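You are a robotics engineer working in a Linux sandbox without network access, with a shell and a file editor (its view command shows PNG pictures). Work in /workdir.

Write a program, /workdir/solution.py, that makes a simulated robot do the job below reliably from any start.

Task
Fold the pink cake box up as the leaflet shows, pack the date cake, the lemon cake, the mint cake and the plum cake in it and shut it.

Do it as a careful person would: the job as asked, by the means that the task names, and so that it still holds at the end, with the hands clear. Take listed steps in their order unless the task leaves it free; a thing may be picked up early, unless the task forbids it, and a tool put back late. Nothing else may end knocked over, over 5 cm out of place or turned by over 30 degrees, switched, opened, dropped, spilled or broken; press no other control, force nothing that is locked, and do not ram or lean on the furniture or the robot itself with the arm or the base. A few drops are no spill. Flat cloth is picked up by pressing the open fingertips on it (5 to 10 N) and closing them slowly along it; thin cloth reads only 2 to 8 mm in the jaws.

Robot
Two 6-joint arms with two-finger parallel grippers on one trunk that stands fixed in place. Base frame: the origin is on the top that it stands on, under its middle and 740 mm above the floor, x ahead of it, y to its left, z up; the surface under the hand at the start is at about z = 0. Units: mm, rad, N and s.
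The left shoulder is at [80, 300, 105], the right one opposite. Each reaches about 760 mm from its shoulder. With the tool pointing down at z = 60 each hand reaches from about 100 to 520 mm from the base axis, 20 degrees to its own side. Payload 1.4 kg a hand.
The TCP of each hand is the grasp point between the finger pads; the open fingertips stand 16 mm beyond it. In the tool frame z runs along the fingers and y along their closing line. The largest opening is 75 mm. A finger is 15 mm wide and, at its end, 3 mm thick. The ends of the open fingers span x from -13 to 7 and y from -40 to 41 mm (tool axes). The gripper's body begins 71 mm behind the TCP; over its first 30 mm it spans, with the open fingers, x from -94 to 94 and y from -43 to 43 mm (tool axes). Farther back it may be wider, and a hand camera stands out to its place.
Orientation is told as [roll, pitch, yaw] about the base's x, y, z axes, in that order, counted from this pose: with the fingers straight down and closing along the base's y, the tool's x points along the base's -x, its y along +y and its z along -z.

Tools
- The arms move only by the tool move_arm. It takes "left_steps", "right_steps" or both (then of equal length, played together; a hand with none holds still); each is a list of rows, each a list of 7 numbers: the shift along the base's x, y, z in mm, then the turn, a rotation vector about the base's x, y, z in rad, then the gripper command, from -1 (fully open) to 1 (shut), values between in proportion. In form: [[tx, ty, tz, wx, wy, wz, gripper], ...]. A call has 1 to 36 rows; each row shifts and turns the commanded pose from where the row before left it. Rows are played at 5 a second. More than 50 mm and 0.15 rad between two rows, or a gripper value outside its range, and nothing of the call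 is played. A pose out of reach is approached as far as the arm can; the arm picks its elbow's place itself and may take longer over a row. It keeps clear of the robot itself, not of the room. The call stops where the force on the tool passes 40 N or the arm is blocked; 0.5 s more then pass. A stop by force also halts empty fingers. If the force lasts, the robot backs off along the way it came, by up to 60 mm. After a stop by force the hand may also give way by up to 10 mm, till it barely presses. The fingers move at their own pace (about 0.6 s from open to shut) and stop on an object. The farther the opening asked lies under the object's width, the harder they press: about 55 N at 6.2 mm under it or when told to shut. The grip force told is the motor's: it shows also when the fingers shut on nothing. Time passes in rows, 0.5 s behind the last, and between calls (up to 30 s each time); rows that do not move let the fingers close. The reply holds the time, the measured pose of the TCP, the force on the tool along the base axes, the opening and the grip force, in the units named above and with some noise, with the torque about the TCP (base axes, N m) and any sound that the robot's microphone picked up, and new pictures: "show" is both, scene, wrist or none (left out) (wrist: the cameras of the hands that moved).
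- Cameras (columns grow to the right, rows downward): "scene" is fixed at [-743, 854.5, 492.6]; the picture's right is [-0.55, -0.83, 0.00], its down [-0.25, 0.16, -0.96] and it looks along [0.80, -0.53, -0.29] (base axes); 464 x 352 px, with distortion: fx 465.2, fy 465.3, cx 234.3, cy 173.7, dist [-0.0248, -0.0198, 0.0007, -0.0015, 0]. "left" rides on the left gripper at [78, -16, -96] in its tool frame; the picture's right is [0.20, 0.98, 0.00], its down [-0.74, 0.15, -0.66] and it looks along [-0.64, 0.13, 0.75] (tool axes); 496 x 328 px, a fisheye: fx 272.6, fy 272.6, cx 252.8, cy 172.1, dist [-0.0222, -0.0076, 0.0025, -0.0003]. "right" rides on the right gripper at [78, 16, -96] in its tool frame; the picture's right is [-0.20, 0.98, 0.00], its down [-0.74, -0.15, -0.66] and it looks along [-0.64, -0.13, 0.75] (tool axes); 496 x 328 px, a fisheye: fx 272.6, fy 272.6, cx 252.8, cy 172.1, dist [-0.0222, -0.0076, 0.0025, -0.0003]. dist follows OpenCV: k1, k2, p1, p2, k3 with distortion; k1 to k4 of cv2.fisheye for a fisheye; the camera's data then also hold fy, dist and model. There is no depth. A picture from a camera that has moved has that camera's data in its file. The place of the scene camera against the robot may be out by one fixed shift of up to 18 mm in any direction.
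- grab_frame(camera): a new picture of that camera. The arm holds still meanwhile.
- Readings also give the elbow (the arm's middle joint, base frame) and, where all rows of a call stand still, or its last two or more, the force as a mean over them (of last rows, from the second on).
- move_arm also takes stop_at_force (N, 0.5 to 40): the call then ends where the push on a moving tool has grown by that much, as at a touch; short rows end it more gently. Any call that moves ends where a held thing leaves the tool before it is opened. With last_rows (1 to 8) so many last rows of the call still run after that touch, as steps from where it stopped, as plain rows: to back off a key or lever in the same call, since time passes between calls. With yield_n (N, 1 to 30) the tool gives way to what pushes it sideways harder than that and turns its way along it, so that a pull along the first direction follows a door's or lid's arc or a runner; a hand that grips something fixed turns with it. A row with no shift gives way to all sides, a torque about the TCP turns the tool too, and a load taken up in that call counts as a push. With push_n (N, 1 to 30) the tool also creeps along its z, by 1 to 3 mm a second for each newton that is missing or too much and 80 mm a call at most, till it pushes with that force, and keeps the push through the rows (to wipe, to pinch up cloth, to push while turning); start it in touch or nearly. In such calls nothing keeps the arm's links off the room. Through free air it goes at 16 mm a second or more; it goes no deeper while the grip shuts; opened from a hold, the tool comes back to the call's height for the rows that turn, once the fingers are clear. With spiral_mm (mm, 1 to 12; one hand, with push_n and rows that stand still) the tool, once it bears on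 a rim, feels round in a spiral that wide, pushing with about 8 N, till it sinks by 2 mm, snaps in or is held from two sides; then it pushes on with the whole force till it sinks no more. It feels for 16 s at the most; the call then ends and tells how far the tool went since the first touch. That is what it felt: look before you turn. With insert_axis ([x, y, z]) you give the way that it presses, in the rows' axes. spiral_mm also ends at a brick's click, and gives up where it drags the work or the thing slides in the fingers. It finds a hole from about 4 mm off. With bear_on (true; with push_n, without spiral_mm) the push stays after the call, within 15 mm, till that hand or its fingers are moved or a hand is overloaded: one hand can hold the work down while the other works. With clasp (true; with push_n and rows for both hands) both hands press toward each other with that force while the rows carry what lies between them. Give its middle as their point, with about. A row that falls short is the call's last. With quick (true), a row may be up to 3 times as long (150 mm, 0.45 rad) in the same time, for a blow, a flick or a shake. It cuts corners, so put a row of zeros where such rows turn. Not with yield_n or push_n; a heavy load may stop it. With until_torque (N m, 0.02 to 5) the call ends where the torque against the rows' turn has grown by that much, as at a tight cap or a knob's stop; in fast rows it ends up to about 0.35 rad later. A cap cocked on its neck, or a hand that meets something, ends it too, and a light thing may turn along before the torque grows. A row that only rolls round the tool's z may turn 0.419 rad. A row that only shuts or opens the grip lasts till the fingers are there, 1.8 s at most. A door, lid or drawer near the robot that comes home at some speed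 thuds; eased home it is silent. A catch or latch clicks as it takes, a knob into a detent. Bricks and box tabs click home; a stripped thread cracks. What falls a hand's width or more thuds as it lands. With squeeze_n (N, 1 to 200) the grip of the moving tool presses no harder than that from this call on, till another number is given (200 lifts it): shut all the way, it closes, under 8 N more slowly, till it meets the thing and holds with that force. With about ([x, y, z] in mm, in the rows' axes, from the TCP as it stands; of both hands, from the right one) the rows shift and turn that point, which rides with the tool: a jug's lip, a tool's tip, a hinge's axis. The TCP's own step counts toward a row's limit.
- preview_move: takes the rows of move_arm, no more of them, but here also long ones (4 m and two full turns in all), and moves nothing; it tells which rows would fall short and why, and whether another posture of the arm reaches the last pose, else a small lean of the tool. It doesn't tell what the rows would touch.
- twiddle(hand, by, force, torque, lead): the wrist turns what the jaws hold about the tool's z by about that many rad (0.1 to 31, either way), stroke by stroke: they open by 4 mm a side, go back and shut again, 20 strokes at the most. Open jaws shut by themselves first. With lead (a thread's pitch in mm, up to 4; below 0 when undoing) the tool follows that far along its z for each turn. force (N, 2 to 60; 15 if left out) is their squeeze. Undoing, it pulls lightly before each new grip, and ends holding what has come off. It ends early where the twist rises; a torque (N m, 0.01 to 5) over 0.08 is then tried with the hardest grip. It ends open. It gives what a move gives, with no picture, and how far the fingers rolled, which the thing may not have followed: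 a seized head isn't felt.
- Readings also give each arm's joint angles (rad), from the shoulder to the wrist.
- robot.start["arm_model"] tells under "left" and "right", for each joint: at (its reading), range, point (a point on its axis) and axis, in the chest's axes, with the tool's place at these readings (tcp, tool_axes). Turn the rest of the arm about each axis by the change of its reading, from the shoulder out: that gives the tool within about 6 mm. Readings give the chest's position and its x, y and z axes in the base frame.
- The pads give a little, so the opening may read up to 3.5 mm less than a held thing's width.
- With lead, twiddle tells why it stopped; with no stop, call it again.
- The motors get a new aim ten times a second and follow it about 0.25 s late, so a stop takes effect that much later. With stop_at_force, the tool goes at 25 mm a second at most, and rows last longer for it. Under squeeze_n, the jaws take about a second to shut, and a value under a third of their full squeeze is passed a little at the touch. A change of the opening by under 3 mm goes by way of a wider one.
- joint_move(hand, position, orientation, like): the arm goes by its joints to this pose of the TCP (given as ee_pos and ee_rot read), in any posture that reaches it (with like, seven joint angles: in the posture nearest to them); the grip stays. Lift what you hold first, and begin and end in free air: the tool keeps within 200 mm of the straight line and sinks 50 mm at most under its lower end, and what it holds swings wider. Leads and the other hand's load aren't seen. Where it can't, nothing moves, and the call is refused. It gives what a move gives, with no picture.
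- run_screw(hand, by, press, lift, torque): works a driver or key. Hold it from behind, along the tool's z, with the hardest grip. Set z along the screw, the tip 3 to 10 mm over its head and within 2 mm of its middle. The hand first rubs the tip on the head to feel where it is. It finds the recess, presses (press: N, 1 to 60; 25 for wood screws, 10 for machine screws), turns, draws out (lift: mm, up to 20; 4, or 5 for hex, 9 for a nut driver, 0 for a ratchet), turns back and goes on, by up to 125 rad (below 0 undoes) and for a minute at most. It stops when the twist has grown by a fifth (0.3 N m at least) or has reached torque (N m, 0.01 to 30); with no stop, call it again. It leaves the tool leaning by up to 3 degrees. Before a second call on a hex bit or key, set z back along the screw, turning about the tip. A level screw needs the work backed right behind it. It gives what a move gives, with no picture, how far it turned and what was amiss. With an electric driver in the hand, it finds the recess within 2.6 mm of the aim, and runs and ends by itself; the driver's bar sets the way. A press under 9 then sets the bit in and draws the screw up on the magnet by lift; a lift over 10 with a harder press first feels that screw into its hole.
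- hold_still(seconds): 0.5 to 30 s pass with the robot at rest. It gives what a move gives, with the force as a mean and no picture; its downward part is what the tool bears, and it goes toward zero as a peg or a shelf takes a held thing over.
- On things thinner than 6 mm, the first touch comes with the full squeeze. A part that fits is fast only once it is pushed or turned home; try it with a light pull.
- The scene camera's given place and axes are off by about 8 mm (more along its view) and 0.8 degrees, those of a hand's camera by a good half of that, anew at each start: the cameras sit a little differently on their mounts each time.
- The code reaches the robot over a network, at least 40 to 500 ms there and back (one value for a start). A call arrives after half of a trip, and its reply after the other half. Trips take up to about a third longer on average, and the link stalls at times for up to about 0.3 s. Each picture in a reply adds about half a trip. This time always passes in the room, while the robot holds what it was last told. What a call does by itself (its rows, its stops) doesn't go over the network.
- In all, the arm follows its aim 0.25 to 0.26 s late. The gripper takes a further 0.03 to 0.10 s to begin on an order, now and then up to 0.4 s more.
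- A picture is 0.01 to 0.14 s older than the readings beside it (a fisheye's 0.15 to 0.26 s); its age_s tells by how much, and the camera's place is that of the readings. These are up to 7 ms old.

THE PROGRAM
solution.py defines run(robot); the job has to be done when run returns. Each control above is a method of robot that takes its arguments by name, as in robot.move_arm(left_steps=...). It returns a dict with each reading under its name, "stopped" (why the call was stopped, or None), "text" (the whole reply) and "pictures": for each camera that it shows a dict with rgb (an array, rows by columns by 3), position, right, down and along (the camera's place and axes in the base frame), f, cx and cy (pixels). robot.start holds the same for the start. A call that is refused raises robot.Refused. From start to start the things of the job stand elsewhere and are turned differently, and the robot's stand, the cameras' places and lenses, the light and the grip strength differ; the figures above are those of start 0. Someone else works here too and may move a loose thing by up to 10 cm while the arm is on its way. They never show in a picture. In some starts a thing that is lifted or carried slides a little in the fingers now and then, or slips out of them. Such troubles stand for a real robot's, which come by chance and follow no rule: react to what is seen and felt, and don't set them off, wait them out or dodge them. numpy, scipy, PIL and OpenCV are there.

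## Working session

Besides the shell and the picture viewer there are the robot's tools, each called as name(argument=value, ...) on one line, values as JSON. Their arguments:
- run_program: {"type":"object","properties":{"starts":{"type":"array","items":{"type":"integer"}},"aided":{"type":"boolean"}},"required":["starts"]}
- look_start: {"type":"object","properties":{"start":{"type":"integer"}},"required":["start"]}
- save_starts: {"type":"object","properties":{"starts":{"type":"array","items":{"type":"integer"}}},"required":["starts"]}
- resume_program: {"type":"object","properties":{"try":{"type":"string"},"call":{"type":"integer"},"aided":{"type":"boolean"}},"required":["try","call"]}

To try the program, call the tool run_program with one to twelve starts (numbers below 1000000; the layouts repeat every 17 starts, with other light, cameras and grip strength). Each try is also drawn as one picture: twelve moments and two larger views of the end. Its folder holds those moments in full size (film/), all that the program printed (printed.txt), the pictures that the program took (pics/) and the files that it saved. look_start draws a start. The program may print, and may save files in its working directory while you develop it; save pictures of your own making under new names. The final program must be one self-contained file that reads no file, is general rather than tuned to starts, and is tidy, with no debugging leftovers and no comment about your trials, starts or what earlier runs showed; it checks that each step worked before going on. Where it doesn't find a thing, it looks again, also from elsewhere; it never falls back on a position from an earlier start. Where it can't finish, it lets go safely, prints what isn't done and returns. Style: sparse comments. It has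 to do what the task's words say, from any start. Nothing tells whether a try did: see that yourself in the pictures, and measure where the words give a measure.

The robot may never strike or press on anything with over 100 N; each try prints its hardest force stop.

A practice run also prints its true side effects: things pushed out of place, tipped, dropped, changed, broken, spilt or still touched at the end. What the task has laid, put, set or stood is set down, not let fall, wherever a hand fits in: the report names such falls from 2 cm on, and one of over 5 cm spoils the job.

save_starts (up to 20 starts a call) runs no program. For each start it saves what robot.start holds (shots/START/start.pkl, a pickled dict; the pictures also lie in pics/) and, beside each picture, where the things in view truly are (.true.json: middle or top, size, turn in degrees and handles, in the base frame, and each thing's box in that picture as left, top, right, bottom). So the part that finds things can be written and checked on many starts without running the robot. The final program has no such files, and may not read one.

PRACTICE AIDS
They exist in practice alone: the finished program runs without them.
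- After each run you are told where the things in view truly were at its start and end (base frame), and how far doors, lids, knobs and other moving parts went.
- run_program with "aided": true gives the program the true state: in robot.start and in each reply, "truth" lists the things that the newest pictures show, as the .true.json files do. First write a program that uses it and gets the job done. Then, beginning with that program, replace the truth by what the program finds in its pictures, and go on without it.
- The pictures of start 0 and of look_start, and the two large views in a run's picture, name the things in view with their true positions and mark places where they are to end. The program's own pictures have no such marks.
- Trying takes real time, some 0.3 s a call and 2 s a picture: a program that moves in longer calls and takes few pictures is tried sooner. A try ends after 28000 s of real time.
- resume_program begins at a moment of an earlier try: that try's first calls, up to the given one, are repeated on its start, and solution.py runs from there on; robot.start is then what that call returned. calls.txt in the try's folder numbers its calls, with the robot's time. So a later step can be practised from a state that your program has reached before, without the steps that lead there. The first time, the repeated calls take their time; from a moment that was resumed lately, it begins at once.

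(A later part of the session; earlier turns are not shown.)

```bash
cd /workdir && wc -l src/*.py && cat src/job.py
```

```text
   219 src/arms.py
    64 src/box.py
   166 src/cakes.py
    68 src/cam.py
   131 src/dev.py
    93 src/find.py
   211 src/hands.py
   409 src/job.py
   173 src/kin.py
   224 src/plan.py
    61 src/prim.py
   132 src/room.py
   241 src/see.py
    66 src/survey.py
     6 src/t1.py
     8 src/t2.py
    46 src/t3.py
   309 src/ways.py
  2627 total


# crease: the angle that it must keep, how far it is bent for that at first and at most
BENDS = {'side+': (76, 133, 138), 'side-': (76, 133, 138), 'wing+': (88, 153, 166), 'wing-': (88, 153, 166), 'tuck': (66, 126, 136)}
TRAY = 'front', 'top', 'inner', 'side+', 'side-', 'fear+', 'fear-'


class Job(Survey):
    """Each step does one piece of its work and looks at the result; it returns True once nothing is left to do."""

    def __init__(self, robot):
        super().__init__(robot)
        self.tops, self.packed = {name: top for name, (_, top, _) in BENDS.items()}, {}
        self.rounds, self.draws, self.raised = 0, 0, False
        ears = 'fear+', 'fear-', 'bear+', 'bear-'
        self.steps = [(what, step, name) for what, step, names in (
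            ('folding the sides up', Job.fold_flap, ('side+', 'side-')), ('folding the ears in', Job.fold_ear, ears),
            ('rolling the front wall in', Job.fold_front, ('front',)), ("folding the lid's wings and flap up", Job.fold_flap, ('wing+', 'wing-', 'tuck')),
            ('raising the back wall', Job.fold_back, ('back',)), ('packing the cakes', Job.pack, (1, 2, 3, 4)),
            ('shutting the lid', Job.shut, ('lid',))) for name in names]

    def work(self):
        while self.steps:
            self.achieve(*self.steps[0][1:])
            del self.steps[0]

    def achieve(self, step, name):
        trouble, self.setbacks = None, 0
        for self.rounds in range(10):
            try:
                if trouble:
                    self.recover(name)
                    trouble = None
                if step(self, name):
                    return
                self.setbacks += self.rounds > 0
            except Trouble as error:
                trouble, self.setbacks = error, self.setbacks + 1
        raise trouble or Trouble('the card does not stay as it is folded')

    def withdraw(self):
        """Lets go of everything and lifts both hands clear."""
        for arm in sorted(self.arms.values(), key=lambda arm: arm is self.holding):
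            arm.laden = False
            self.retreat(arm, 0 if arm.opening < 1 else min(arm.opening + 25, WIDE))
        self.holding = None
        for arm in self.arms.values():
            with suppress(Trouble):
                self.park(arm)

    def recover(self, name):
        self.withdraw()
        names = [name] if name in PANELS and name not in self.belief.fixed else []
        self.after(self.arms[nearer_side(self.B[:3, 3])], 15, **{name: (self.angles[name], 25) for name in names})

    def after(self, arm, shift=4, **expected):
        """Looks at what a piece of work has done; expected: crease -> (angle, doubt)."""
        self.belief.suspect()
        self.belief.stir(shift, creases=2)
        for name, (angle, doubt) in expected.items():
            self.belief.expect(name, angle, doubt)
        return self.see(arm, *[name for name in expected if expected[name][1] > 8])

    def nudge(self, arm, H, down, against):
        """Brings a pad against a flat panel's edge; returns the crease's frame as the finger has felt it."""
        self.approach(arm, down.placed(H))
        arm.follow(down.placed(H))
        H = pose(np.clip(arm.miss[2], -8, 8) * Z) @ H
        arm.follow(against.placed(H))
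        return pose(np.clip(arm.miss, -8, 8)) @ H

    def pry(self, name):
        w, middle, _ = FLAPS[name]
        arm, (R, push) = self.begin(pry_task(name, self.angles))
        start = self.B
        for _ in range(3):
            H = self.nudge(arm, self.B @ crease(name, middle), *nudge_way(w, R, push))
            arm.follow(pry_way(w, R, push).placed(H))
            self.after(arm, **{name: (20, 20)}, **({'top': (8, 10)} if name == 'front' else {}))
            if self.gapes(name) or apart(start, self.B, 150) > 25:
                break

    def gapes(self, name):
        if name == 'front':
            return front_edge(*self.front_state())[2] > 28 or self.front_state()[1] > 60
        return FLAPS[name][0] * np.sin(min(self.angles[name], 90) * DEG) > 17

    def sweep(self, name, top):
        w, middle, _ = FLAPS[name]
        arm, R = self.begin(sweep_task(name, self.angles, top))
        H = self.B @ crease(name, middle)
        (stages, back), extra = sweep_way(w, R, self.angles[name], top), 0
        for stage in stages:
            arm.follow(stage.placed(H, extra))
            extra = extra + arm.settle()
        self.robot.hold_still(seconds=6)
        arm.follow(back.placed(H))
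        ears = {ear: (self.angles[ear] - 3, 8) for ear in PANELS if PANELS[ear][0] == name}
        self.after(arm, **{name: (0.6 * top, 20)}, **ears)

    def fold_flap(self, name):
        least, _, most = BENDS[name]
        if self.angles[name] >= least - self.setbacks:
            return True
        if not self.gapes(name):
            self.pry(name)
        if self.gapes(name):
            self.sweep(name, self.tops[name])
            if self.angles[name] > least - 25:
                self.tops[name] = min(self.tops[name] + np.clip((least + 4 - self.angles[name]) / 0.6, 0, 18), most)

    def fold_ear(self, name):
        side = PANELS[name][0]
        if self.angles[name] > (60 if name[0] == 'f' else 87) - self.setbacks:
            return True
        arm, style = self.begin(ear_task(name, self.angles))
        there, back = ear_way(name, *style)
        self.insist(arm, there.placed(self.B), squeeze_n=28)
        self.robot.hold_still(seconds=5)
        self.insist(arm, back.placed(self.B))
        self.after(arm, 10, **{name: (0.58 * style[2], 20), side: (self.angles[side], 6)})

    def front_state(self):
        return self.angles['front'], self.angles['top'] + self.angles['inner']

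    def fold_front(self, name):
        front, bend = self.front_state()
        if front > 75 and bend > 150:
            if sum(arm.clicks for arm in self.arms.values()) < 2:
                arm, R = self.begin(seat_task(self.angles))
                arm.follow(seat_way(R).placed(self.B @ crease(name)))
            for part in TRAY:
                self.belief.expect(part, 90, 0.5)
            return True
        if not self.gapes(name):
            self.pry(name)
        if self.gapes(name):
            self.roll_front()

    def roll_front(self):
        front, bend = self.front_state()
        broken = all(self.front_state() > BROKEN - self.setbacks)

        def whole(*style):
            first = [roll_way(*style, front, bend)] if broken else [crimp_way(*style, front, bend), roll_way(*style, 35, 38)]
            return joined(*first, *fork_way(*style), seat_way(lean(0, *style)))

        arm, style = self.begin(front_task(whole, self.angles, ('base', 'lid') if broken else ('base',)))
        if not broken:
            self.insist(arm, crimp_way(*style, front, bend).placed(self.B @ crease('front')), squeeze_n=28)
            self.after(arm, front=(35, 12), top=(38, 15))
            if any(self.front_state() < BROKEN):
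                return
            self.approach(arm, roll_way(*style, *self.front_state()).placed(self.B @ crease('front')))
        H = self.B @ crease('front')
        roll = roll_way(*style, *self.front_state())
        for part, sprung in ('front', 50), ('top', 55), ('inner', 20):
            self.belief.expect(part, sprung, 20)
        self.insist(arm, roll.placed(H), squeeze_n=200)
        self.robot.hold_still(seconds=30)
        for inward in 27, 32, 29:
            over, down = fork_way(*style, inward)
            self.insist(arm, over.placed(H))
            if arm.miss[2] < 5:
                self.insist(arm, down.placed(H))
                break
            self.insist(arm, roll[-2:-1].placed(H))
        if arm.tip()[2] > 27:
            raise Trouble('the jaws sit on the front wall')
        squeeze = 6 + 4 * (self.setbacks % 2)
        close, stroke, leave = pinch_way(*style, squeeze)
        self.insist(arm, close.placed(H))
        for _ in range(3):
            if arm.opening > 10.5:
                self.insist(arm, joined(down[-1:], close).placed(H))
        self.insist(arm, stroke.placed(H), squeeze_n=squeeze)
        self.insist(arm, leave.placed(H))
        self.insist(arm, seat_way(lean(0, *style), 6).placed(H), squeeze_n=200)
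        self.belief.suspect(front=50, top=50, inner=55)
        self.after(arm, front=(90, 20), top=(90, 8), inner=(90, 20))

    def fold_back(self, name):
        if self.raised and self.closure > 42:
            return True
        if self.closure < 17:
            for wing in 'wing+', 'wing-':
                if self.angles[wing] < 83 and not self.rounds:
                    self.sweep(wing, self.tops[wing])
            arm, style = self.begin(tilt_task(self.angles))
            (there, back), expected = tilt_way(*style), dict(back=(25, 12), lid=(0, 3))
        else:
            arm, style = self.begin(raise_task(self.angles))
            (there, back), expected, self.raised = raise_way(style, self.angles), dict(back=(45, 12), lid=(12, 8)), True
        self.insist(arm, there.placed(self.B), squeeze_n=200)
        self.robot.hold_still(seconds=7)
        self.insist(arm, back.placed(self.B))
        self.after(arm, 10, **expected)

    @property
    def cakes(self):
        return {name: self.B @ self.packed[name] if name in self.packed else self.room.cakes[name] for name in FLAVOURS}

    def glance(self, arm):
        """A new picture; if it should show the box and does not, the box is sought first."""
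        sight = self.snap(arm)
        self.belief.stir(2)
        if self.belief.update(sight) < 0.45 and norm(apply(inv(self.B), arm.tip())[:2]) < 130:
            self.see(arm)
            return self.snap(arm)
        return sight

    def spot_cakes(self, arm, sought):
        """Notes where the cakes in a new picture lie; returns the sought one's pose as seen, or None."""
        def search(name, reach):
            C, (share,) = locate(name, [sight], self.belief, seeds(self.cakes[name][:3, 3], reach, 10, (0, 45)), (6, 6, 3, 0.3))
            return share + 0.17 * (name == sought and reach == 30), turned_like(C, self.cakes[name])

        sight, found = self.glance(arm), {}
        camera = forward(arm.side, sight.q + self.belief.offsets(arm.side))[0] @ arm.seat
        for name, last in self.cakes.items():
            due = name not in self.packed and sight.shows(sight.view.project(apply(last, 30 * CORNERS), camera), 200).all()
            share, C = search(name, 30)
            if share < (0.55 if name == sought else 0.35 if due else -1):
                share, C = max((share, C), search(name, 350 if name == sought else 130), key=lambda find: find[0])
            if share > 0.35:
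                found[name] = C
                self.note_cake(name, C, C[:3, 3] + CAKE * Z - camera[:3, 3])
        return found.get(sought)

    def note_cake(self, name, C, ray=-Z):
        inside = np.abs(apply(inv(self.B), C[:3, 3])[:2]).max() < 66
        support = CARD if inside else BOARD[2] * (self.room.from_board(C[:3, 3] * (1, 1, 0)) < 0)
        lies = C[2, 3] < support + 14
        C = pose((support - C[2, 3]) * lies * (ray / ray[2] if inside else Z)) @ C
        for table in self.packed, self.room.cakes:
            table.pop(name, None)
        if inside and lies:
            self.packed[name] = inv(self.B) @ C
        else:
            self.room.cakes[name] = C

    def find_cake(self, name):
        """Looks for a cake where it was last, then elsewhere."""
        last, box, board = (T[:3, 3] for T in (self.cakes[name], self.B, self.room.board))
        for target in last, (box + last) / 2, box, board, *(last + 90 * ring(4)):
            arm = self.arms[nearer_side(target)]
            with suppress(Trouble):
                self.look_at(arm, target + CAKE * Z)
            if self.spot_cakes(arm, name) is not None:
                return
        raise Trouble(f'the {name} cake is not to be seen')

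    def pack(self, count):
        astray = [name for name, C in self.packed.items() if under_flaps(C) > 2 * self.setbacks]
        if len(self.packed) >= count and not astray:
            return True
        self.let_go()
        name = min(astray or self.room.cakes, key=lambda name: min(norm(self.cakes[name][:3, 3] - foot) for foot in FOOT.values()))
        if self.rounds == 0 and count == 1 or self.setbacks > 1 and not astray:
            self.find_cake(name)
            with suppress(Stuck):
                self.arrange(pack_task(self.room, self.angles))
        for _ in range(8):
            others = [T for other, T in self.cakes.items() if other != name]
            plan = plan_packing(self.room, self.cakes[name], others)
            if plan:
                return self.carry(name, *plan)
            self.bring_nearer(name, others)

    def bring_nearer(self, name, others):
        place = self.cakes[name][:3, 3]
        arm = self.arms[nearer_side(place)]
        way = self.draws < 5 and self.room.from_board(place) < 1 and plan_draw(self.room, arm.side)
        if way:
            self.draws += 1
            self.clear_for(arm.side, way)
            before = self.spot_board(arm, way)
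            try:
                arm.follow(way.placed(before @ inv(self.room.board)))
            except Trouble:
                self.retreat(arm, 0)
            self.room.board = self.room.board @ inv(before) @ self.spot_board(arm, way)
        else:
            way = plan_shove(self.room, arm.side, self.cakes[name], others)
            if not way:
                raise Trouble(f'the {name} cake lies out of reach')
            shift = self.reach_for(arm, name, way)
            if shift is None:
                return
            arm.follow(way.placed(pose(apply(shift, place) - place)))
        for loose in list(self.room.cakes):
            self.find_cake(loose)

    def spot_board(self, arm, way):
        self.approach(arm, way)
        places = seeds(self.room.board[:3, 3], 50, 10, heading(self.room.board) / DEG + np.arange(-24, 25, 6))
        return locate('board', [self.snap(arm)], self.belief, places, (6, 6, 0, 0.05))[0]

    def reach_for(self, arm, name, way):
        """Goes to where a way begins and looks; returns how the cake lies against the plan, or None if that is too far off."""
        planned = self.cakes[name]
        self.clear_for(arm.side, way)
        self.approach(arm, way)
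        C = self.spot_cakes(arm, name)
        if C is None:
            self.find_cake(name)
        elif apart(C, planned, CAKE[0]) < 30:
            C[2, 3] = planned[2, 3] + np.clip(0.5 * (C[2, 3] - planned[2, 3]), -4, 4)
            if inverse(arm.side, C @ inv(planned) @ way.poses()[0])[1] > -0.06:
                return C @ inv(planned)

    def carry(self, name, side, place, pick, drop):
        arm, grasp, B = self.arms[side], inv(pick) @ self.cakes[name], self.B
        above = [Way(points=[waypoint(lifted(side, T), 62 if name in self.packed else WIDE)]) for T in (pick, drop)]
        shift = self.reach_for(arm, name, joined(*above))
        if shift is None:
            return
        pick = shift @ pick
        tip, top = apply(pick, TIP), apply(lifted(side, pick), TIP)
        arm.follow(above[0][:].to((tip + top) / 2, R=pick[:3, :3]).to(tip, speed=8).to(opening=52).to(shut=True).to().to().to().to()[1:], squeeze_n=20)
        if not 46 < arm.opening < 62:
            raise Trouble(f'the {name} cake was missed')
        arm.laden = True
        try:
            arm.follow(Way(pick[:3, :3]).to(top, speed=12))
            self.approach(arm, above[1])
            sight, held = self.glance(arm), arm.T @ grasp
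            if apart(B, self.B, 60) > 20:
                raise Trouble('the box has moved')
            seen, (share,) = locate(name, [sight], self.belief, seeds(held[:3, 3], 8, 8, [heading(held) / DEG]), (4, 4, 4, 0.05))
            slid = np.clip(seen[:3, 3] - held[:3, 3], -15, 15) * (share > 0.15)
            place, drop = (self.B @ inv(B) @ T for T in (place, pose(-slid) @ drop))
            outward = self.B[:3, :2] @ np.sign((inv(self.B) @ place)[:2, 3])
            if not any(self.lower(arm, pose(aside * outward) @ drop) for aside in (0, 5, 9)):
                raise Trouble(f'something lies under the {name} cake')
            self.release(arm)
            self.note_cake(name, place)
        except Trouble:
            if arm.opening > 40 and arm.laden:
                arm.follow(Way(points=[waypoint(lifted(side, arm.T), 52)]))
                self.approach(arm, above[0])
                self.lower(arm, pick)
                self.release(arm)
            arm.laden = False
            self.retreat(arm, WIDE, 80)
        self.find_cake(name)

    @staticmethod
    def lower(arm, T):
        """Sets a held cake down; returns whether it got all the way."""
        tip = apply(T, TIP)
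        arm.follow(Way(T[:3, :3], 52).to(tip + 25 * Z, speed=12).to(tip, 3 * T[2, 2] ** 3 * Z, speed=6).to())
        return arm.miss[2] < 9

    @staticmethod
    def release(arm):
        arm.laden = False
        top = apply(lifted(arm.side, tool_pose(arm.at)), TIP)
        arm.follow(Way(points=[arm.at]).to(opening=arm.opening + 7.5).to().to().to(top, speed=12)[1:])

    @property
    def closure(self):
        return self.angles['back'] + self.angles['lid']

    def shut(self, name):
        """One hand brings the lid over and keeps it from springing back until it stays shut by itself."""
        plan = self.arrange(shut_task(self.angles))
        arm, style = self.arms[plan.side], plan.way.style
        self.clear_for(arm.side, plan.way.placed(self.B))
        waiting = plan.hold.placed(self.B)
        self.clear_for(arm.other.side, waiting)
        self.approach(arm.other, waiting)
        if not self.arrive(arm, plan.way):
            return
        ajar = self.closure < 167
        arm.follow(reach_behind(style, self.angles, 158 if ajar else self.closure).placed(self.B))
        self.holding, lag = arm, 0
        if ajar:
            self.after(arm.other, back=(89, 2), lid=(66, 6))
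            lag = 158 - self.closure
            if lag > 18:
                raise Trouble('the lid sticks')
        for attempt in range(4):
            if self.closure > 167 or self.tuck_in(arm, style, lag, plan.hold.style, 114 + 4 * attempt):
                arm.follow(push_way(style, 0, 174 + lag, 180 + lag, 5.5).placed(self.B))
                self.robot.hold_still(seconds=12)
            felt = arm.tip()[2]
            arm.follow(push_way(style, 0, 160 + lag, 156 + lag).placed(self.B))
            self.robot.hold_still(seconds=15)
            self.belief.suspect(lid=66, tuck=60)
            self.after(arm.other, lid=(90, 8), tuck=(85, 8))
            if self.closure > 175 - self.setbacks and 35 < felt < 58:
                self.withdraw()
                return True
        raise Trouble('the flap does not stay in')

    def tuck_in(self, arm, style, lag, grip, pinch):
        """The other hand leads the lid's flap in behind the front wall; returns whether it is there."""
        guide = arm.other
        over, down, leave = (way.placed(self.B) for way in guide_way(grip, self.closure - 90, self.angles['tuck'], pinch))
        self.approach(guide, over)
        self.insist(guide, joined(over, down), squeeze_n=20)
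        if guide.miss[2] < 10:
            arm.follow(push_way(style, 0, 164 + lag, 173 + lag, 4).placed(self.B))
        self.insist(guide, leave)
        self.belief.suspect(lid=78, tuck=62)
        self.belief.suspect(lid=66)
        self.after(guide, lid=(84, 8), tuck=(93, 8))
        return self.closure > 168 and self.angles['tuck'] > 78
```

```bash
cd /workdir && cat src/ways.py
```

```text
SPRING, TORQUE = 2.6, 190.0
# name: width, middle along the crease, push on its edge (N)
FLAPS = {'side+': (48, 0, 14.5), 'side-': (48, 0, 14.5), 'front': (99, 0, 10), 'wing+': (38.5, -14, 14.5), 'wing-': (38.5, 14, 14.5), 'tuck': (40, 0, 14.5)}


def lean(t, flip, pitch=0):
    """In a crease's frame: the jaws close across the crease, the fingers point inward by t and toward the camera's side by pitch."""
    return rot(-t * DEG * X) @ rot(np.pi * flip * Z) @ rot(pitch * DEG * Y) @ DOWN


def arc(a):
    return vec(0, np.cos(a * DEG), np.sin(a * DEG)), vec(0, -np.sin(a * DEG), np.cos(a * DEG))


def corner_drop(pitch):
    return 5.4 * abs(np.sin(pitch * DEG))


def half_tip(R, direction):
    return np.abs(direction @ R) @ (5.4, 2, 0)


EDGE_TURNS = [(lean(t, flip, pitch), cost + (t != -7) * 2) for t, flip in product((-7, -2, -13), (0, 1))
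              for pitch, cost in ((0, 0), (-15, 0), (-30, 2), (12, 1), (25, 5))]


def nudge_way(w, R, push):
    """The shut fingers come down on the table beside a flat panel; then their overhanging flank presses on its edge."""
    low = half_tip(R, Z) * Z
    down = Way(R).to((0, w + 15, 70)).to((0, w + 15, 20)).to((w + 14) * Y + low, -2 * Z, speed=6)
    return down, down[-1:].to(w * Y + low, (0, -3, -2), speed=8).to((w + 3) * Y + low, (0, -push / 2, -2)).to(force=(0, -push, -2))[1:]


def pry_way(w, R, push):
    """Friction takes the edge up with the rising fingers until the push on it makes the crease give."""
    foot = vec(0, w + 3, half_tip(R, Z))
    if w > 60:
        way = Way(R).to(foot + 0.7 * w * Z, -push * Y, speed=3).to((0, 10, 0.75 * w), -3 * Y, speed=12).to(force=-3 * Y).to(force=-3 * Y)
    else:
        way = Way(R).to(foot + 0.4 * w * Z, -push * Y, speed=2.5).to(foot + 0.58 * w * Z, -push * Y, speed=1.5).to(force=-push * Y).to(force=-push * Y)
    return way.to((0, w, 0.7 * w), speed=30).to((0, w + 15, 70))


def sweep_way(w, R, start, top):
    """The shut fingers wedge under a raised panel, push it past upright and press it down, stage by stage; then they let it rise."""
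    def behind(a, strain):
        out, up = arc(max(a, 85))
        p = w * arc(a)[0] - (13 + max(70 - a, 0) / 8) * out - (1.5 + half_tip(R, up)) * up + 1.5 * Z
        return np.maximum(p, (0, -w, 2 + half_tip(R, Z))), min(SPRING * strain, TORQUE) * w / 48 / (w - 13) * up

    first = behind(start, 0)[0] + 14 * Y
    stages, back = [Way(R).to(first * Y + (w + 20) * Z).to(first, speed=20), Way(R), Way(R)], Way(R)
    for way, low, high in zip(stages, (start, 100, 50 + top / 2), (100, 50 + top / 2, top)):
        for a in np.linspace(low, high, int((high - low) / 14) + 2)[1:]:
            way.to(*behind(a, a - start), speed=10)
    for strain in 45, 30, 15, 0:
        back.to(*behind(top - 64 + strain, strain), speed=15)
    return stages, back.to((0, 24, w + 25), speed=30)


def spots_on(name, inset=16, step=24):
    corners = np.array(PANELS[name][3])
    low, high = corners.min(0) + inset, corners.max(0) - inset
    xs, ys = (np.linspace(a, b, int((b - a) / step) + 1) for a, b in zip(low, high))
    return np.array([(x, y, CARD) for x in xs for y in ys])


def flap_spots(name, asides):
    spots = np.array([(aside, -inward, CARD) for aside in asides for inward in (25, 45, 65, 85, 105)])
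    return apply(crease(name, FLAPS[name][1]), spots), np.abs(spots[:, 0]) / 15


def pry_task(name, angles):
    w, middle, push = FLAPS[name]
    H = crease(name, middle)
    ways = [joined(*nudge_way(w, R, share * push), pry_way(w, R, share * push)).placed(H).offered((R, share * push), cost + 30 * (1 - share))
            for R, cost in EDGE_TURNS for share in (1, 0.85)]
    spots, costs = flap_spots(name, [0])
    return Task(clear_ways(ways, angles, carried(name)), [dict(angles, **{name: 45})], spots, push * (0.45 * H[:3, 1] - 1.3 * Z), costs)


def sweep_task(name, angles, top):
    w, middle, _ = FLAPS[name]
    H = crease(name, middle)
    ways = []
    for t, pitch, roll in product((15, 30), (0, 20, -20), (0, 90, 180)):
        R = rot(-t * DEG * X) @ rot(pitch * DEG * Y) @ rot(roll * DEG * Z) @ DOWN
        ways.append(joined(*sweep_way(w, R, angles[name], top)[0]).placed(H).offered(R, abs(pitch) / 10 + (roll != 90) * (45 - t) / 10))
    spots, costs = flap_spots(name, range(-50, 51, 25))
    return Task(clear_ways(ways, angles, carried(name)), [dict(angles, **{name: a}) for a in (45, 90, top)], spots, 2 * H[:3, 1] - 14 * Z, costs)


def clear_ways(ways, angles, touched):
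    """Those ways that keep the hand off the raised panels that it is not to touch."""
    names, kept = [name for name in raised_panels(angles) if name not in touched], []
    for way in ways:
        gap = (from_panels(hand_spheres(way.poses(), way.openings()), angles, names) - RADII[:-10]).min()
        if gap > -2:
            kept.append(way.offered(way.style, way.cost + max(8 - gap, 0)))
    return kept


def ear_way(name, flip, start, top):
    """The jaws take an ear from above and turn it, which leaves its side upright; then they lead it back and let go."""
    def turn(way, first, last, upright=86):
        for a in np.linspace(first, last, int(abs(last - first) / 14) + 2):
            T = panel_frames({name: a, PANELS[name][0]: upright})[name] @ grip
            way.to(T[:3, 3], R=T[:3, :3], speed=10)
        return way

    (x, y), out = PANELS[name][1:3]
    grip = pose((x + 38 * out[0], np.sign(y) * 110, CARD / 2), frame(-np.sign(y) * Y, (1 - 2 * flip) * Z))
    there = turn(Way(None, 3).to(shut=True), start, top + 3)[1:]
    back = turn(there[-1:], top, max(top - 60, top / 2), 89)[1:]
    first = there.points[0]
    way = Way(first['R'], 56).to(first['p'] + 55 * Z).to(first['p'], speed=15).to(opening=3).to(shut=True).to().to().to()
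    return joined(way, there), back.to(opening=30, shut=False).to().to(back.last['p'] + 55 * Z, speed=20)


# The front ears are to spring against the front wall, or the inner wall would drag them along
EAR_BEND = {'f': 122, 'b': 160}


def ear_task(name, angles):
    now, goal = angles[name], EAR_BEND[name[0]]
    styles = [(flip, now + ahead, top) for flip, ahead, top in product((0, 1), (0, 10 + 12 * (now > 30)), (goal, 125, 100, 75, 50)) if 2 * now + 40 < top < goal or top == goal]
    ways = [joined(*ear_way(name, *style)).offered(style, (style[2] < goal) * (9 - style[2] / 30) + (style[1] - now) / 12) for style in styles]
    spots = np.vstack([spots_on(panel, 22, 30) for panel in ('base', 'lid', 'back', 'front', 'inner') if panel not in raised_panels(angles)])
    lever = norm(spots - vec(*PANELS[name][1], CARD))
    return Task(clear_ways(ways, angles, (name, 'side' + name[-1])), [angles, dict(angles, **{name: 140})], spots[lever > 100], -14 * Z)


# The front wall's foot and top roll in easily once they keep these angles
BROKEN = vec(9, 26)


def front_edge(front, bend):
    """The inner wall's edge in the front crease's frame."""
    return 1.5 * Z + 47.5 * arc(front)[0] + 7.5 * arc(front + min(bend, 95))[0] + 44 * arc(front + bend)[0]


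def crimp_way(flip, pitch, front, bend, depth=24):
    """The jaws draw the inner wall upright, take it and lead it outward or inward, to break whichever crease is still stiff."""
    def held(a, tilt, pull):
        p = front_edge(a, 90 + tilt - a) - depth * arc(90 + tilt)[0] + corner_drop(pitch) * Z
        return way.to(p, -pull * arc(a)[1] - 2 * max(pull, 0) * arc(a)[0], R=lean(-tilt, flip, pitch), speed=10)

    if bend > BROKEN[1]:
        states, taken, leads = [(front, b) for b in range(int(bend) + 15, 76, 15)], front, ((25, 4, -3), (50, 8, -3), (70, 10, -3), (70, 10, -3), (42, 4, 0))
    else:
        states, taken, leads = [(a, max(bend, 14)) for a in range(int(front) + 10, 65, 15)], 90 - max(bend, 14), ((62, 3, 3), (48, 6, 4), *[(34, 8, 5)] * 3, (48, -6, 0))
    lowest = vec(0, 0, 4 + corner_drop(pitch))
    first = np.maximum(front_edge(front, bend) + 14 * Y - 18 * Z, lowest)
    way = Way(lean(0, flip, pitch), 62, 1 - 2 * flip).to(first + 50 * Z).to(first, speed=20)
    for state in states:
        way.to(np.maximum(front_edge(*state) - 20 * Z, lowest), -2 * Y, speed=12)
    held(taken, 0, -3).to(force=-2 * Y, opening=3).to(force=-2 * Y, shut=True).to().to()
    for lead in leads:
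        held(*lead)
    return way.to().to(finger=0, opening=40, shut=False).to().to(way.last['p'] + 50 * Z, speed=25)


def roll_way(flip, pitch, front, bend, depth=24):
    """The inner finger leads the inner wall over and presses it down on the ears."""
    def behind(front, bend):
        out, up = arc(max(front + bend, 85))
        return np.maximum(front_edge(front, bend) - depth * out - 2 * up + 3 * Y + low, (0, -99, 6))

    low = corner_drop(pitch) * Z
    first = behind(front, bend) + 16 * Y
    way = Way(lean(15, flip, pitch), 50, 2 * flip - 1).to(first + 45 * Z).to(first, speed=20)
    for a in np.linspace(front, 86, 4)[1:]:
        way.to(behind(a, bend + 0.3 * (a - front)), -2 * Y, speed=12)
    for y, z, pull, press, opening in (-25, 61, -2, 2, 56), (-24, 52, -1, 6, 52), (-16, 50, 2, 8, 37):
        way.to(vec(0, y, z) + low, (0, pull, -press), R=lean(22, flip, pitch), opening=opening, speed=6)
    return way


def fork_way(flip, pitch, inward=27):
    """The outer finger sets the front wall upright; then the half open jaws go down over both walls as far as the floor."""
    way = Way(lean(22, flip, pitch), inward + 3, 2 * flip - 1).to((0, -inward, 54), (0, -3, -3), speed=6).to(force=(0, -3, -3))
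    way.to((0, -inward, 46), -12 * Z, R=lean(18, flip, pitch), opening=inward + 7).to((0, 1 - inward, 35), -11 * Z, R=lean(10, flip, pitch))
    return way, way[-1:].to((0, -24, 8), -7 * Z, R=lean(0, flip, pitch), opening=27).to((0, -23, 6), -7 * Z)[1:]


def pinch_way(flip, pitch, squeeze):
    """The jaws close the double wall; then, with a light grip, they stroke the tabs into their slots; then they press the ridge."""
    R, floor = lean(0, flip, pitch), vec(0, -4, 4 + corner_drop(pitch))
    close = Way(R, 27).to(floor + vec(0, -7, 11)).to().to(floor + 11 * Z, shut=True, opening=9, speed=4).to().to()
    stroke = close[-1:].to().to(floor, -2.35 * squeeze * Z, speed=3).to(force=-2.35 * squeeze * Z)
    leave = Way(R, 30).to(floor, -6 * Z).to(force=-3 * Z).to(floor + 75 * Z, speed=20)
    return close, stroke, leave


def seat_way(R, opening=0):
    top = vec(0, -5, 50)
    way = Way(R, opening).to(top + 35 * Z).to(top + 8 * Z).to(top, -4 * Z, speed=5)
    return way.to(force=-24 * Z).to(force=-24 * Z).to().to(top + 35 * Z, speed=20)


def seat_task(angles):
    turns = [(rot(t * DEG * X) @ rot(pitch * DEG * Y) @ rot(roll * DEG * Z) @ DOWN, (abs(t) + abs(pitch)) / 6) for t, pitch, roll in product((0, 12, -12), (0, 15, -15), (90, 270))]
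    return Task([seat_way(R).placed(crease('front')).offered(R, cost) for R, cost in turns], [angles])


def front_task(make, angles, panels):
    H = crease('front')
    ways = [make(flip, pitch).placed(H).offered((flip, pitch), abs(pitch + 10) / 10)
            for flip in (0, 1) for pitch in (0, 15, 30, -15, -30)]
    spots = np.vstack([spots_on(panel, 30, 25) for panel in panels])
    return Task(clear_ways(ways, angles, ('front', 'top', 'inner', 'fear+', 'fear-')), [angles, dict(angles, front=90, top=90, inner=0)],
                spots, 2 * X - 16 * Z, np.abs(spots[:, 1]) / 20 + np.clip(-spots[:, 0], 0, 90) / 15)


def wall_grip(name, along, t, flip, pitch):
    """The fingertips' pose when the jaws hold a raised wall from above."""
    return crease(name, along) @ pose((0, -4 * (name == 'front'), 25), lean(t, flip, pitch))


def tilt_way(grip, top):
    """The jaws take a wall and tilt the tray about the back wall's crease, which breaks it; then they set the tray down."""
    def turn(way, first, last):
        for a in np.linspace(first, last, 7):
            T = turn_about(vec(-86.5, 0, 1.5), -a * DEG * Y) @ grip
            way.to(T[:3, 3], R=rot(-min(a / 4, 3) * DEG * Y) @ T[:3, :3], speed=12)
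        return way

    tip = grip[:3, 3]
    there = turn(Way(grip[:3, :3], 50).to(tip + 55 * Z).to(tip, speed=12).to(opening=12).to(shut=True).to().to().to(), 0, top)
    return there, turn(there[-1:], top, 0).to().to(opening=50, shut=False).to().to(tip + 55 * Z, speed=20)


def tilt_task(angles):
    places = ('front', 0), ('side+', -35), ('side-', 35)
    styles = [(wall_grip(*place, 0, flip, pitch), top) for place, flip, pitch, top in product(places, (0, 1), (0, 20, -20), (62, 50))]
    ways = [joined(*tilt_way(*style)).offered(style, (62 - style[1]) / 3) for style in styles]
    return Task(ways, [angles])


def push_way(style, lid, first, last, force=0.0):
    """The shut fingers go along behind the lid while its angle and the back wall's together go from first to last.

    A lid that is bent already is pushed near its crease, so that its wings pass over the ears."""
    (bearing, tilts, roll), way = style, Way()
    contact = ((115, 160), (-268, -213)) if lid < 30 else ((150, 158), (-155, -213))
    for total in np.linspace(first, last, int(abs(last - first) / 10) + 2):
        F = panel_frames({'back': min(total - lid, 90), 'lid': max(total - 90, lid)})['lid']
        R = rot(bearing * DEG * Z) @ rot(-np.interp(total, (45, 160), tilts) * DEG * Y) @ rot(roll * DEG * Z) @ DOWN
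        p = apply(F, vec(np.interp(total, *contact), np.interp(total, (40, 90), (-45, -15)) * np.sin(bearing * DEG), 0))
        sunk = half_tip(R, F[:3, 2]) + 35 * max(0.1 - R[:, 2] @ F[:3, 2], 0)
        way.to(p - sunk * F[:3, 2], force * F[:3, 2], R=R, speed=15)
    return way


def reach_behind(style, angles, last):
    way = push_way(style, angles['lid'], angles['back'] + angles['lid'] - 6, last, 0.8)
    first = way.points[0]
    return joined(Way(first['R']).to(first['p'] - 60 * first['R'][:, 2]), way)


def raise_way(style, angles):
    back = push_way(style, angles['lid'], 120, 45)
    return reach_behind(style, angles, 120), back.to(back.last['p'] - 40 * back.last['R'][:, 2])


PUSHES = list(product((0, 30, -30, 55, -55, 80, -80), ((70, 45), (65, 20), (40, 15)), (0, 90, -90)))


def raise_task(angles):
    ways = [joined(*raise_way(style, angles)).offered(style, abs(style[0]) / 25) for style in PUSHES]
    spots = spots_on('base', 30, 22)
    return Task(ways, [angles, dict(angles, back=60), dict(angles, back=90), dict(angles, back=90, lid=30)], spots[spots[:, 0] < 50], -12 * Z)


def guide_way(style, lid=68, tuck=75, pinch=114):
    """The jaws go over the lid's edge, pinch its flap inward and take it down behind the front wall; then they let go and leave."""
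    def across(way, lid, tuck, shift=(0, 0, 0), slack=0, **changes):
        F = panel_frames({'back': 90, 'lid': lid, 'tuck': tuck})
        upper, lower = apply(F['lid'], (inward - 297) * X), apply(F['tuck'], -325 * X)
        line = unit(upper - lower)
        R = crease('front')[:3, :3] @ lean(np.arcsin(line[2]) / DEG, flip, pitch)
        p = lower + corner_drop(pitch) * np.cross(Y, line) - 15 * R[1, 2] * Y + shift
        way.to(p, R=R, opening=min(norm(upper - lower) + slack, WIDE), **changes)

    inward, flip, pitch = style
    over, down, leave = (Way(finger=1 - 2 * flip) for _ in range(3))
    across(over, 70, 75, 78 * X, 4)
    across(over, lid, tuck, (45, 0, 28), 4)
    across(over, lid, tuck, (7, 0, 9), 4, speed=15)
    across(over, lid + 1.5, tuck, force=-1.5 * Z, speed=4)
    for angle in (tuck + pinch) / 2, pinch, pinch, pinch:
        across(over, lid + 2, angle, force=-1.5 * Z)
    across(down, 81, pinch - 4, force=-2 * Z, speed=6)
    for _ in range(2):
        across(leave, 81, pinch - 4, 3 * Z, 10)
    across(leave, 81, pinch - 4, (16, 0, 42), 10, speed=10)
    across(leave, 70, 75, 78 * X, 4, speed=25)
    return over, down, leave


def shut_task(angles):
    ways = [reach_behind(style, angles, 180).to(force=-8 * Z).offered(style, abs(style[0]) / 25) for style in PUSHES]
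    task = Task(ways, [angles, dict(angles, back=90)], vec(70, 0, 60)[None])
    for style in product((33, 25, 44), (0, 1), (-45, -30, -15, 0, 15, 28)):
        over, down, _ = guide_way(style)
        task.helpers.append(joined(over[:2], down).offered(style, abs(style[0] - 33) / 4 + abs(style[2] + 10) / 15))
    return task
```

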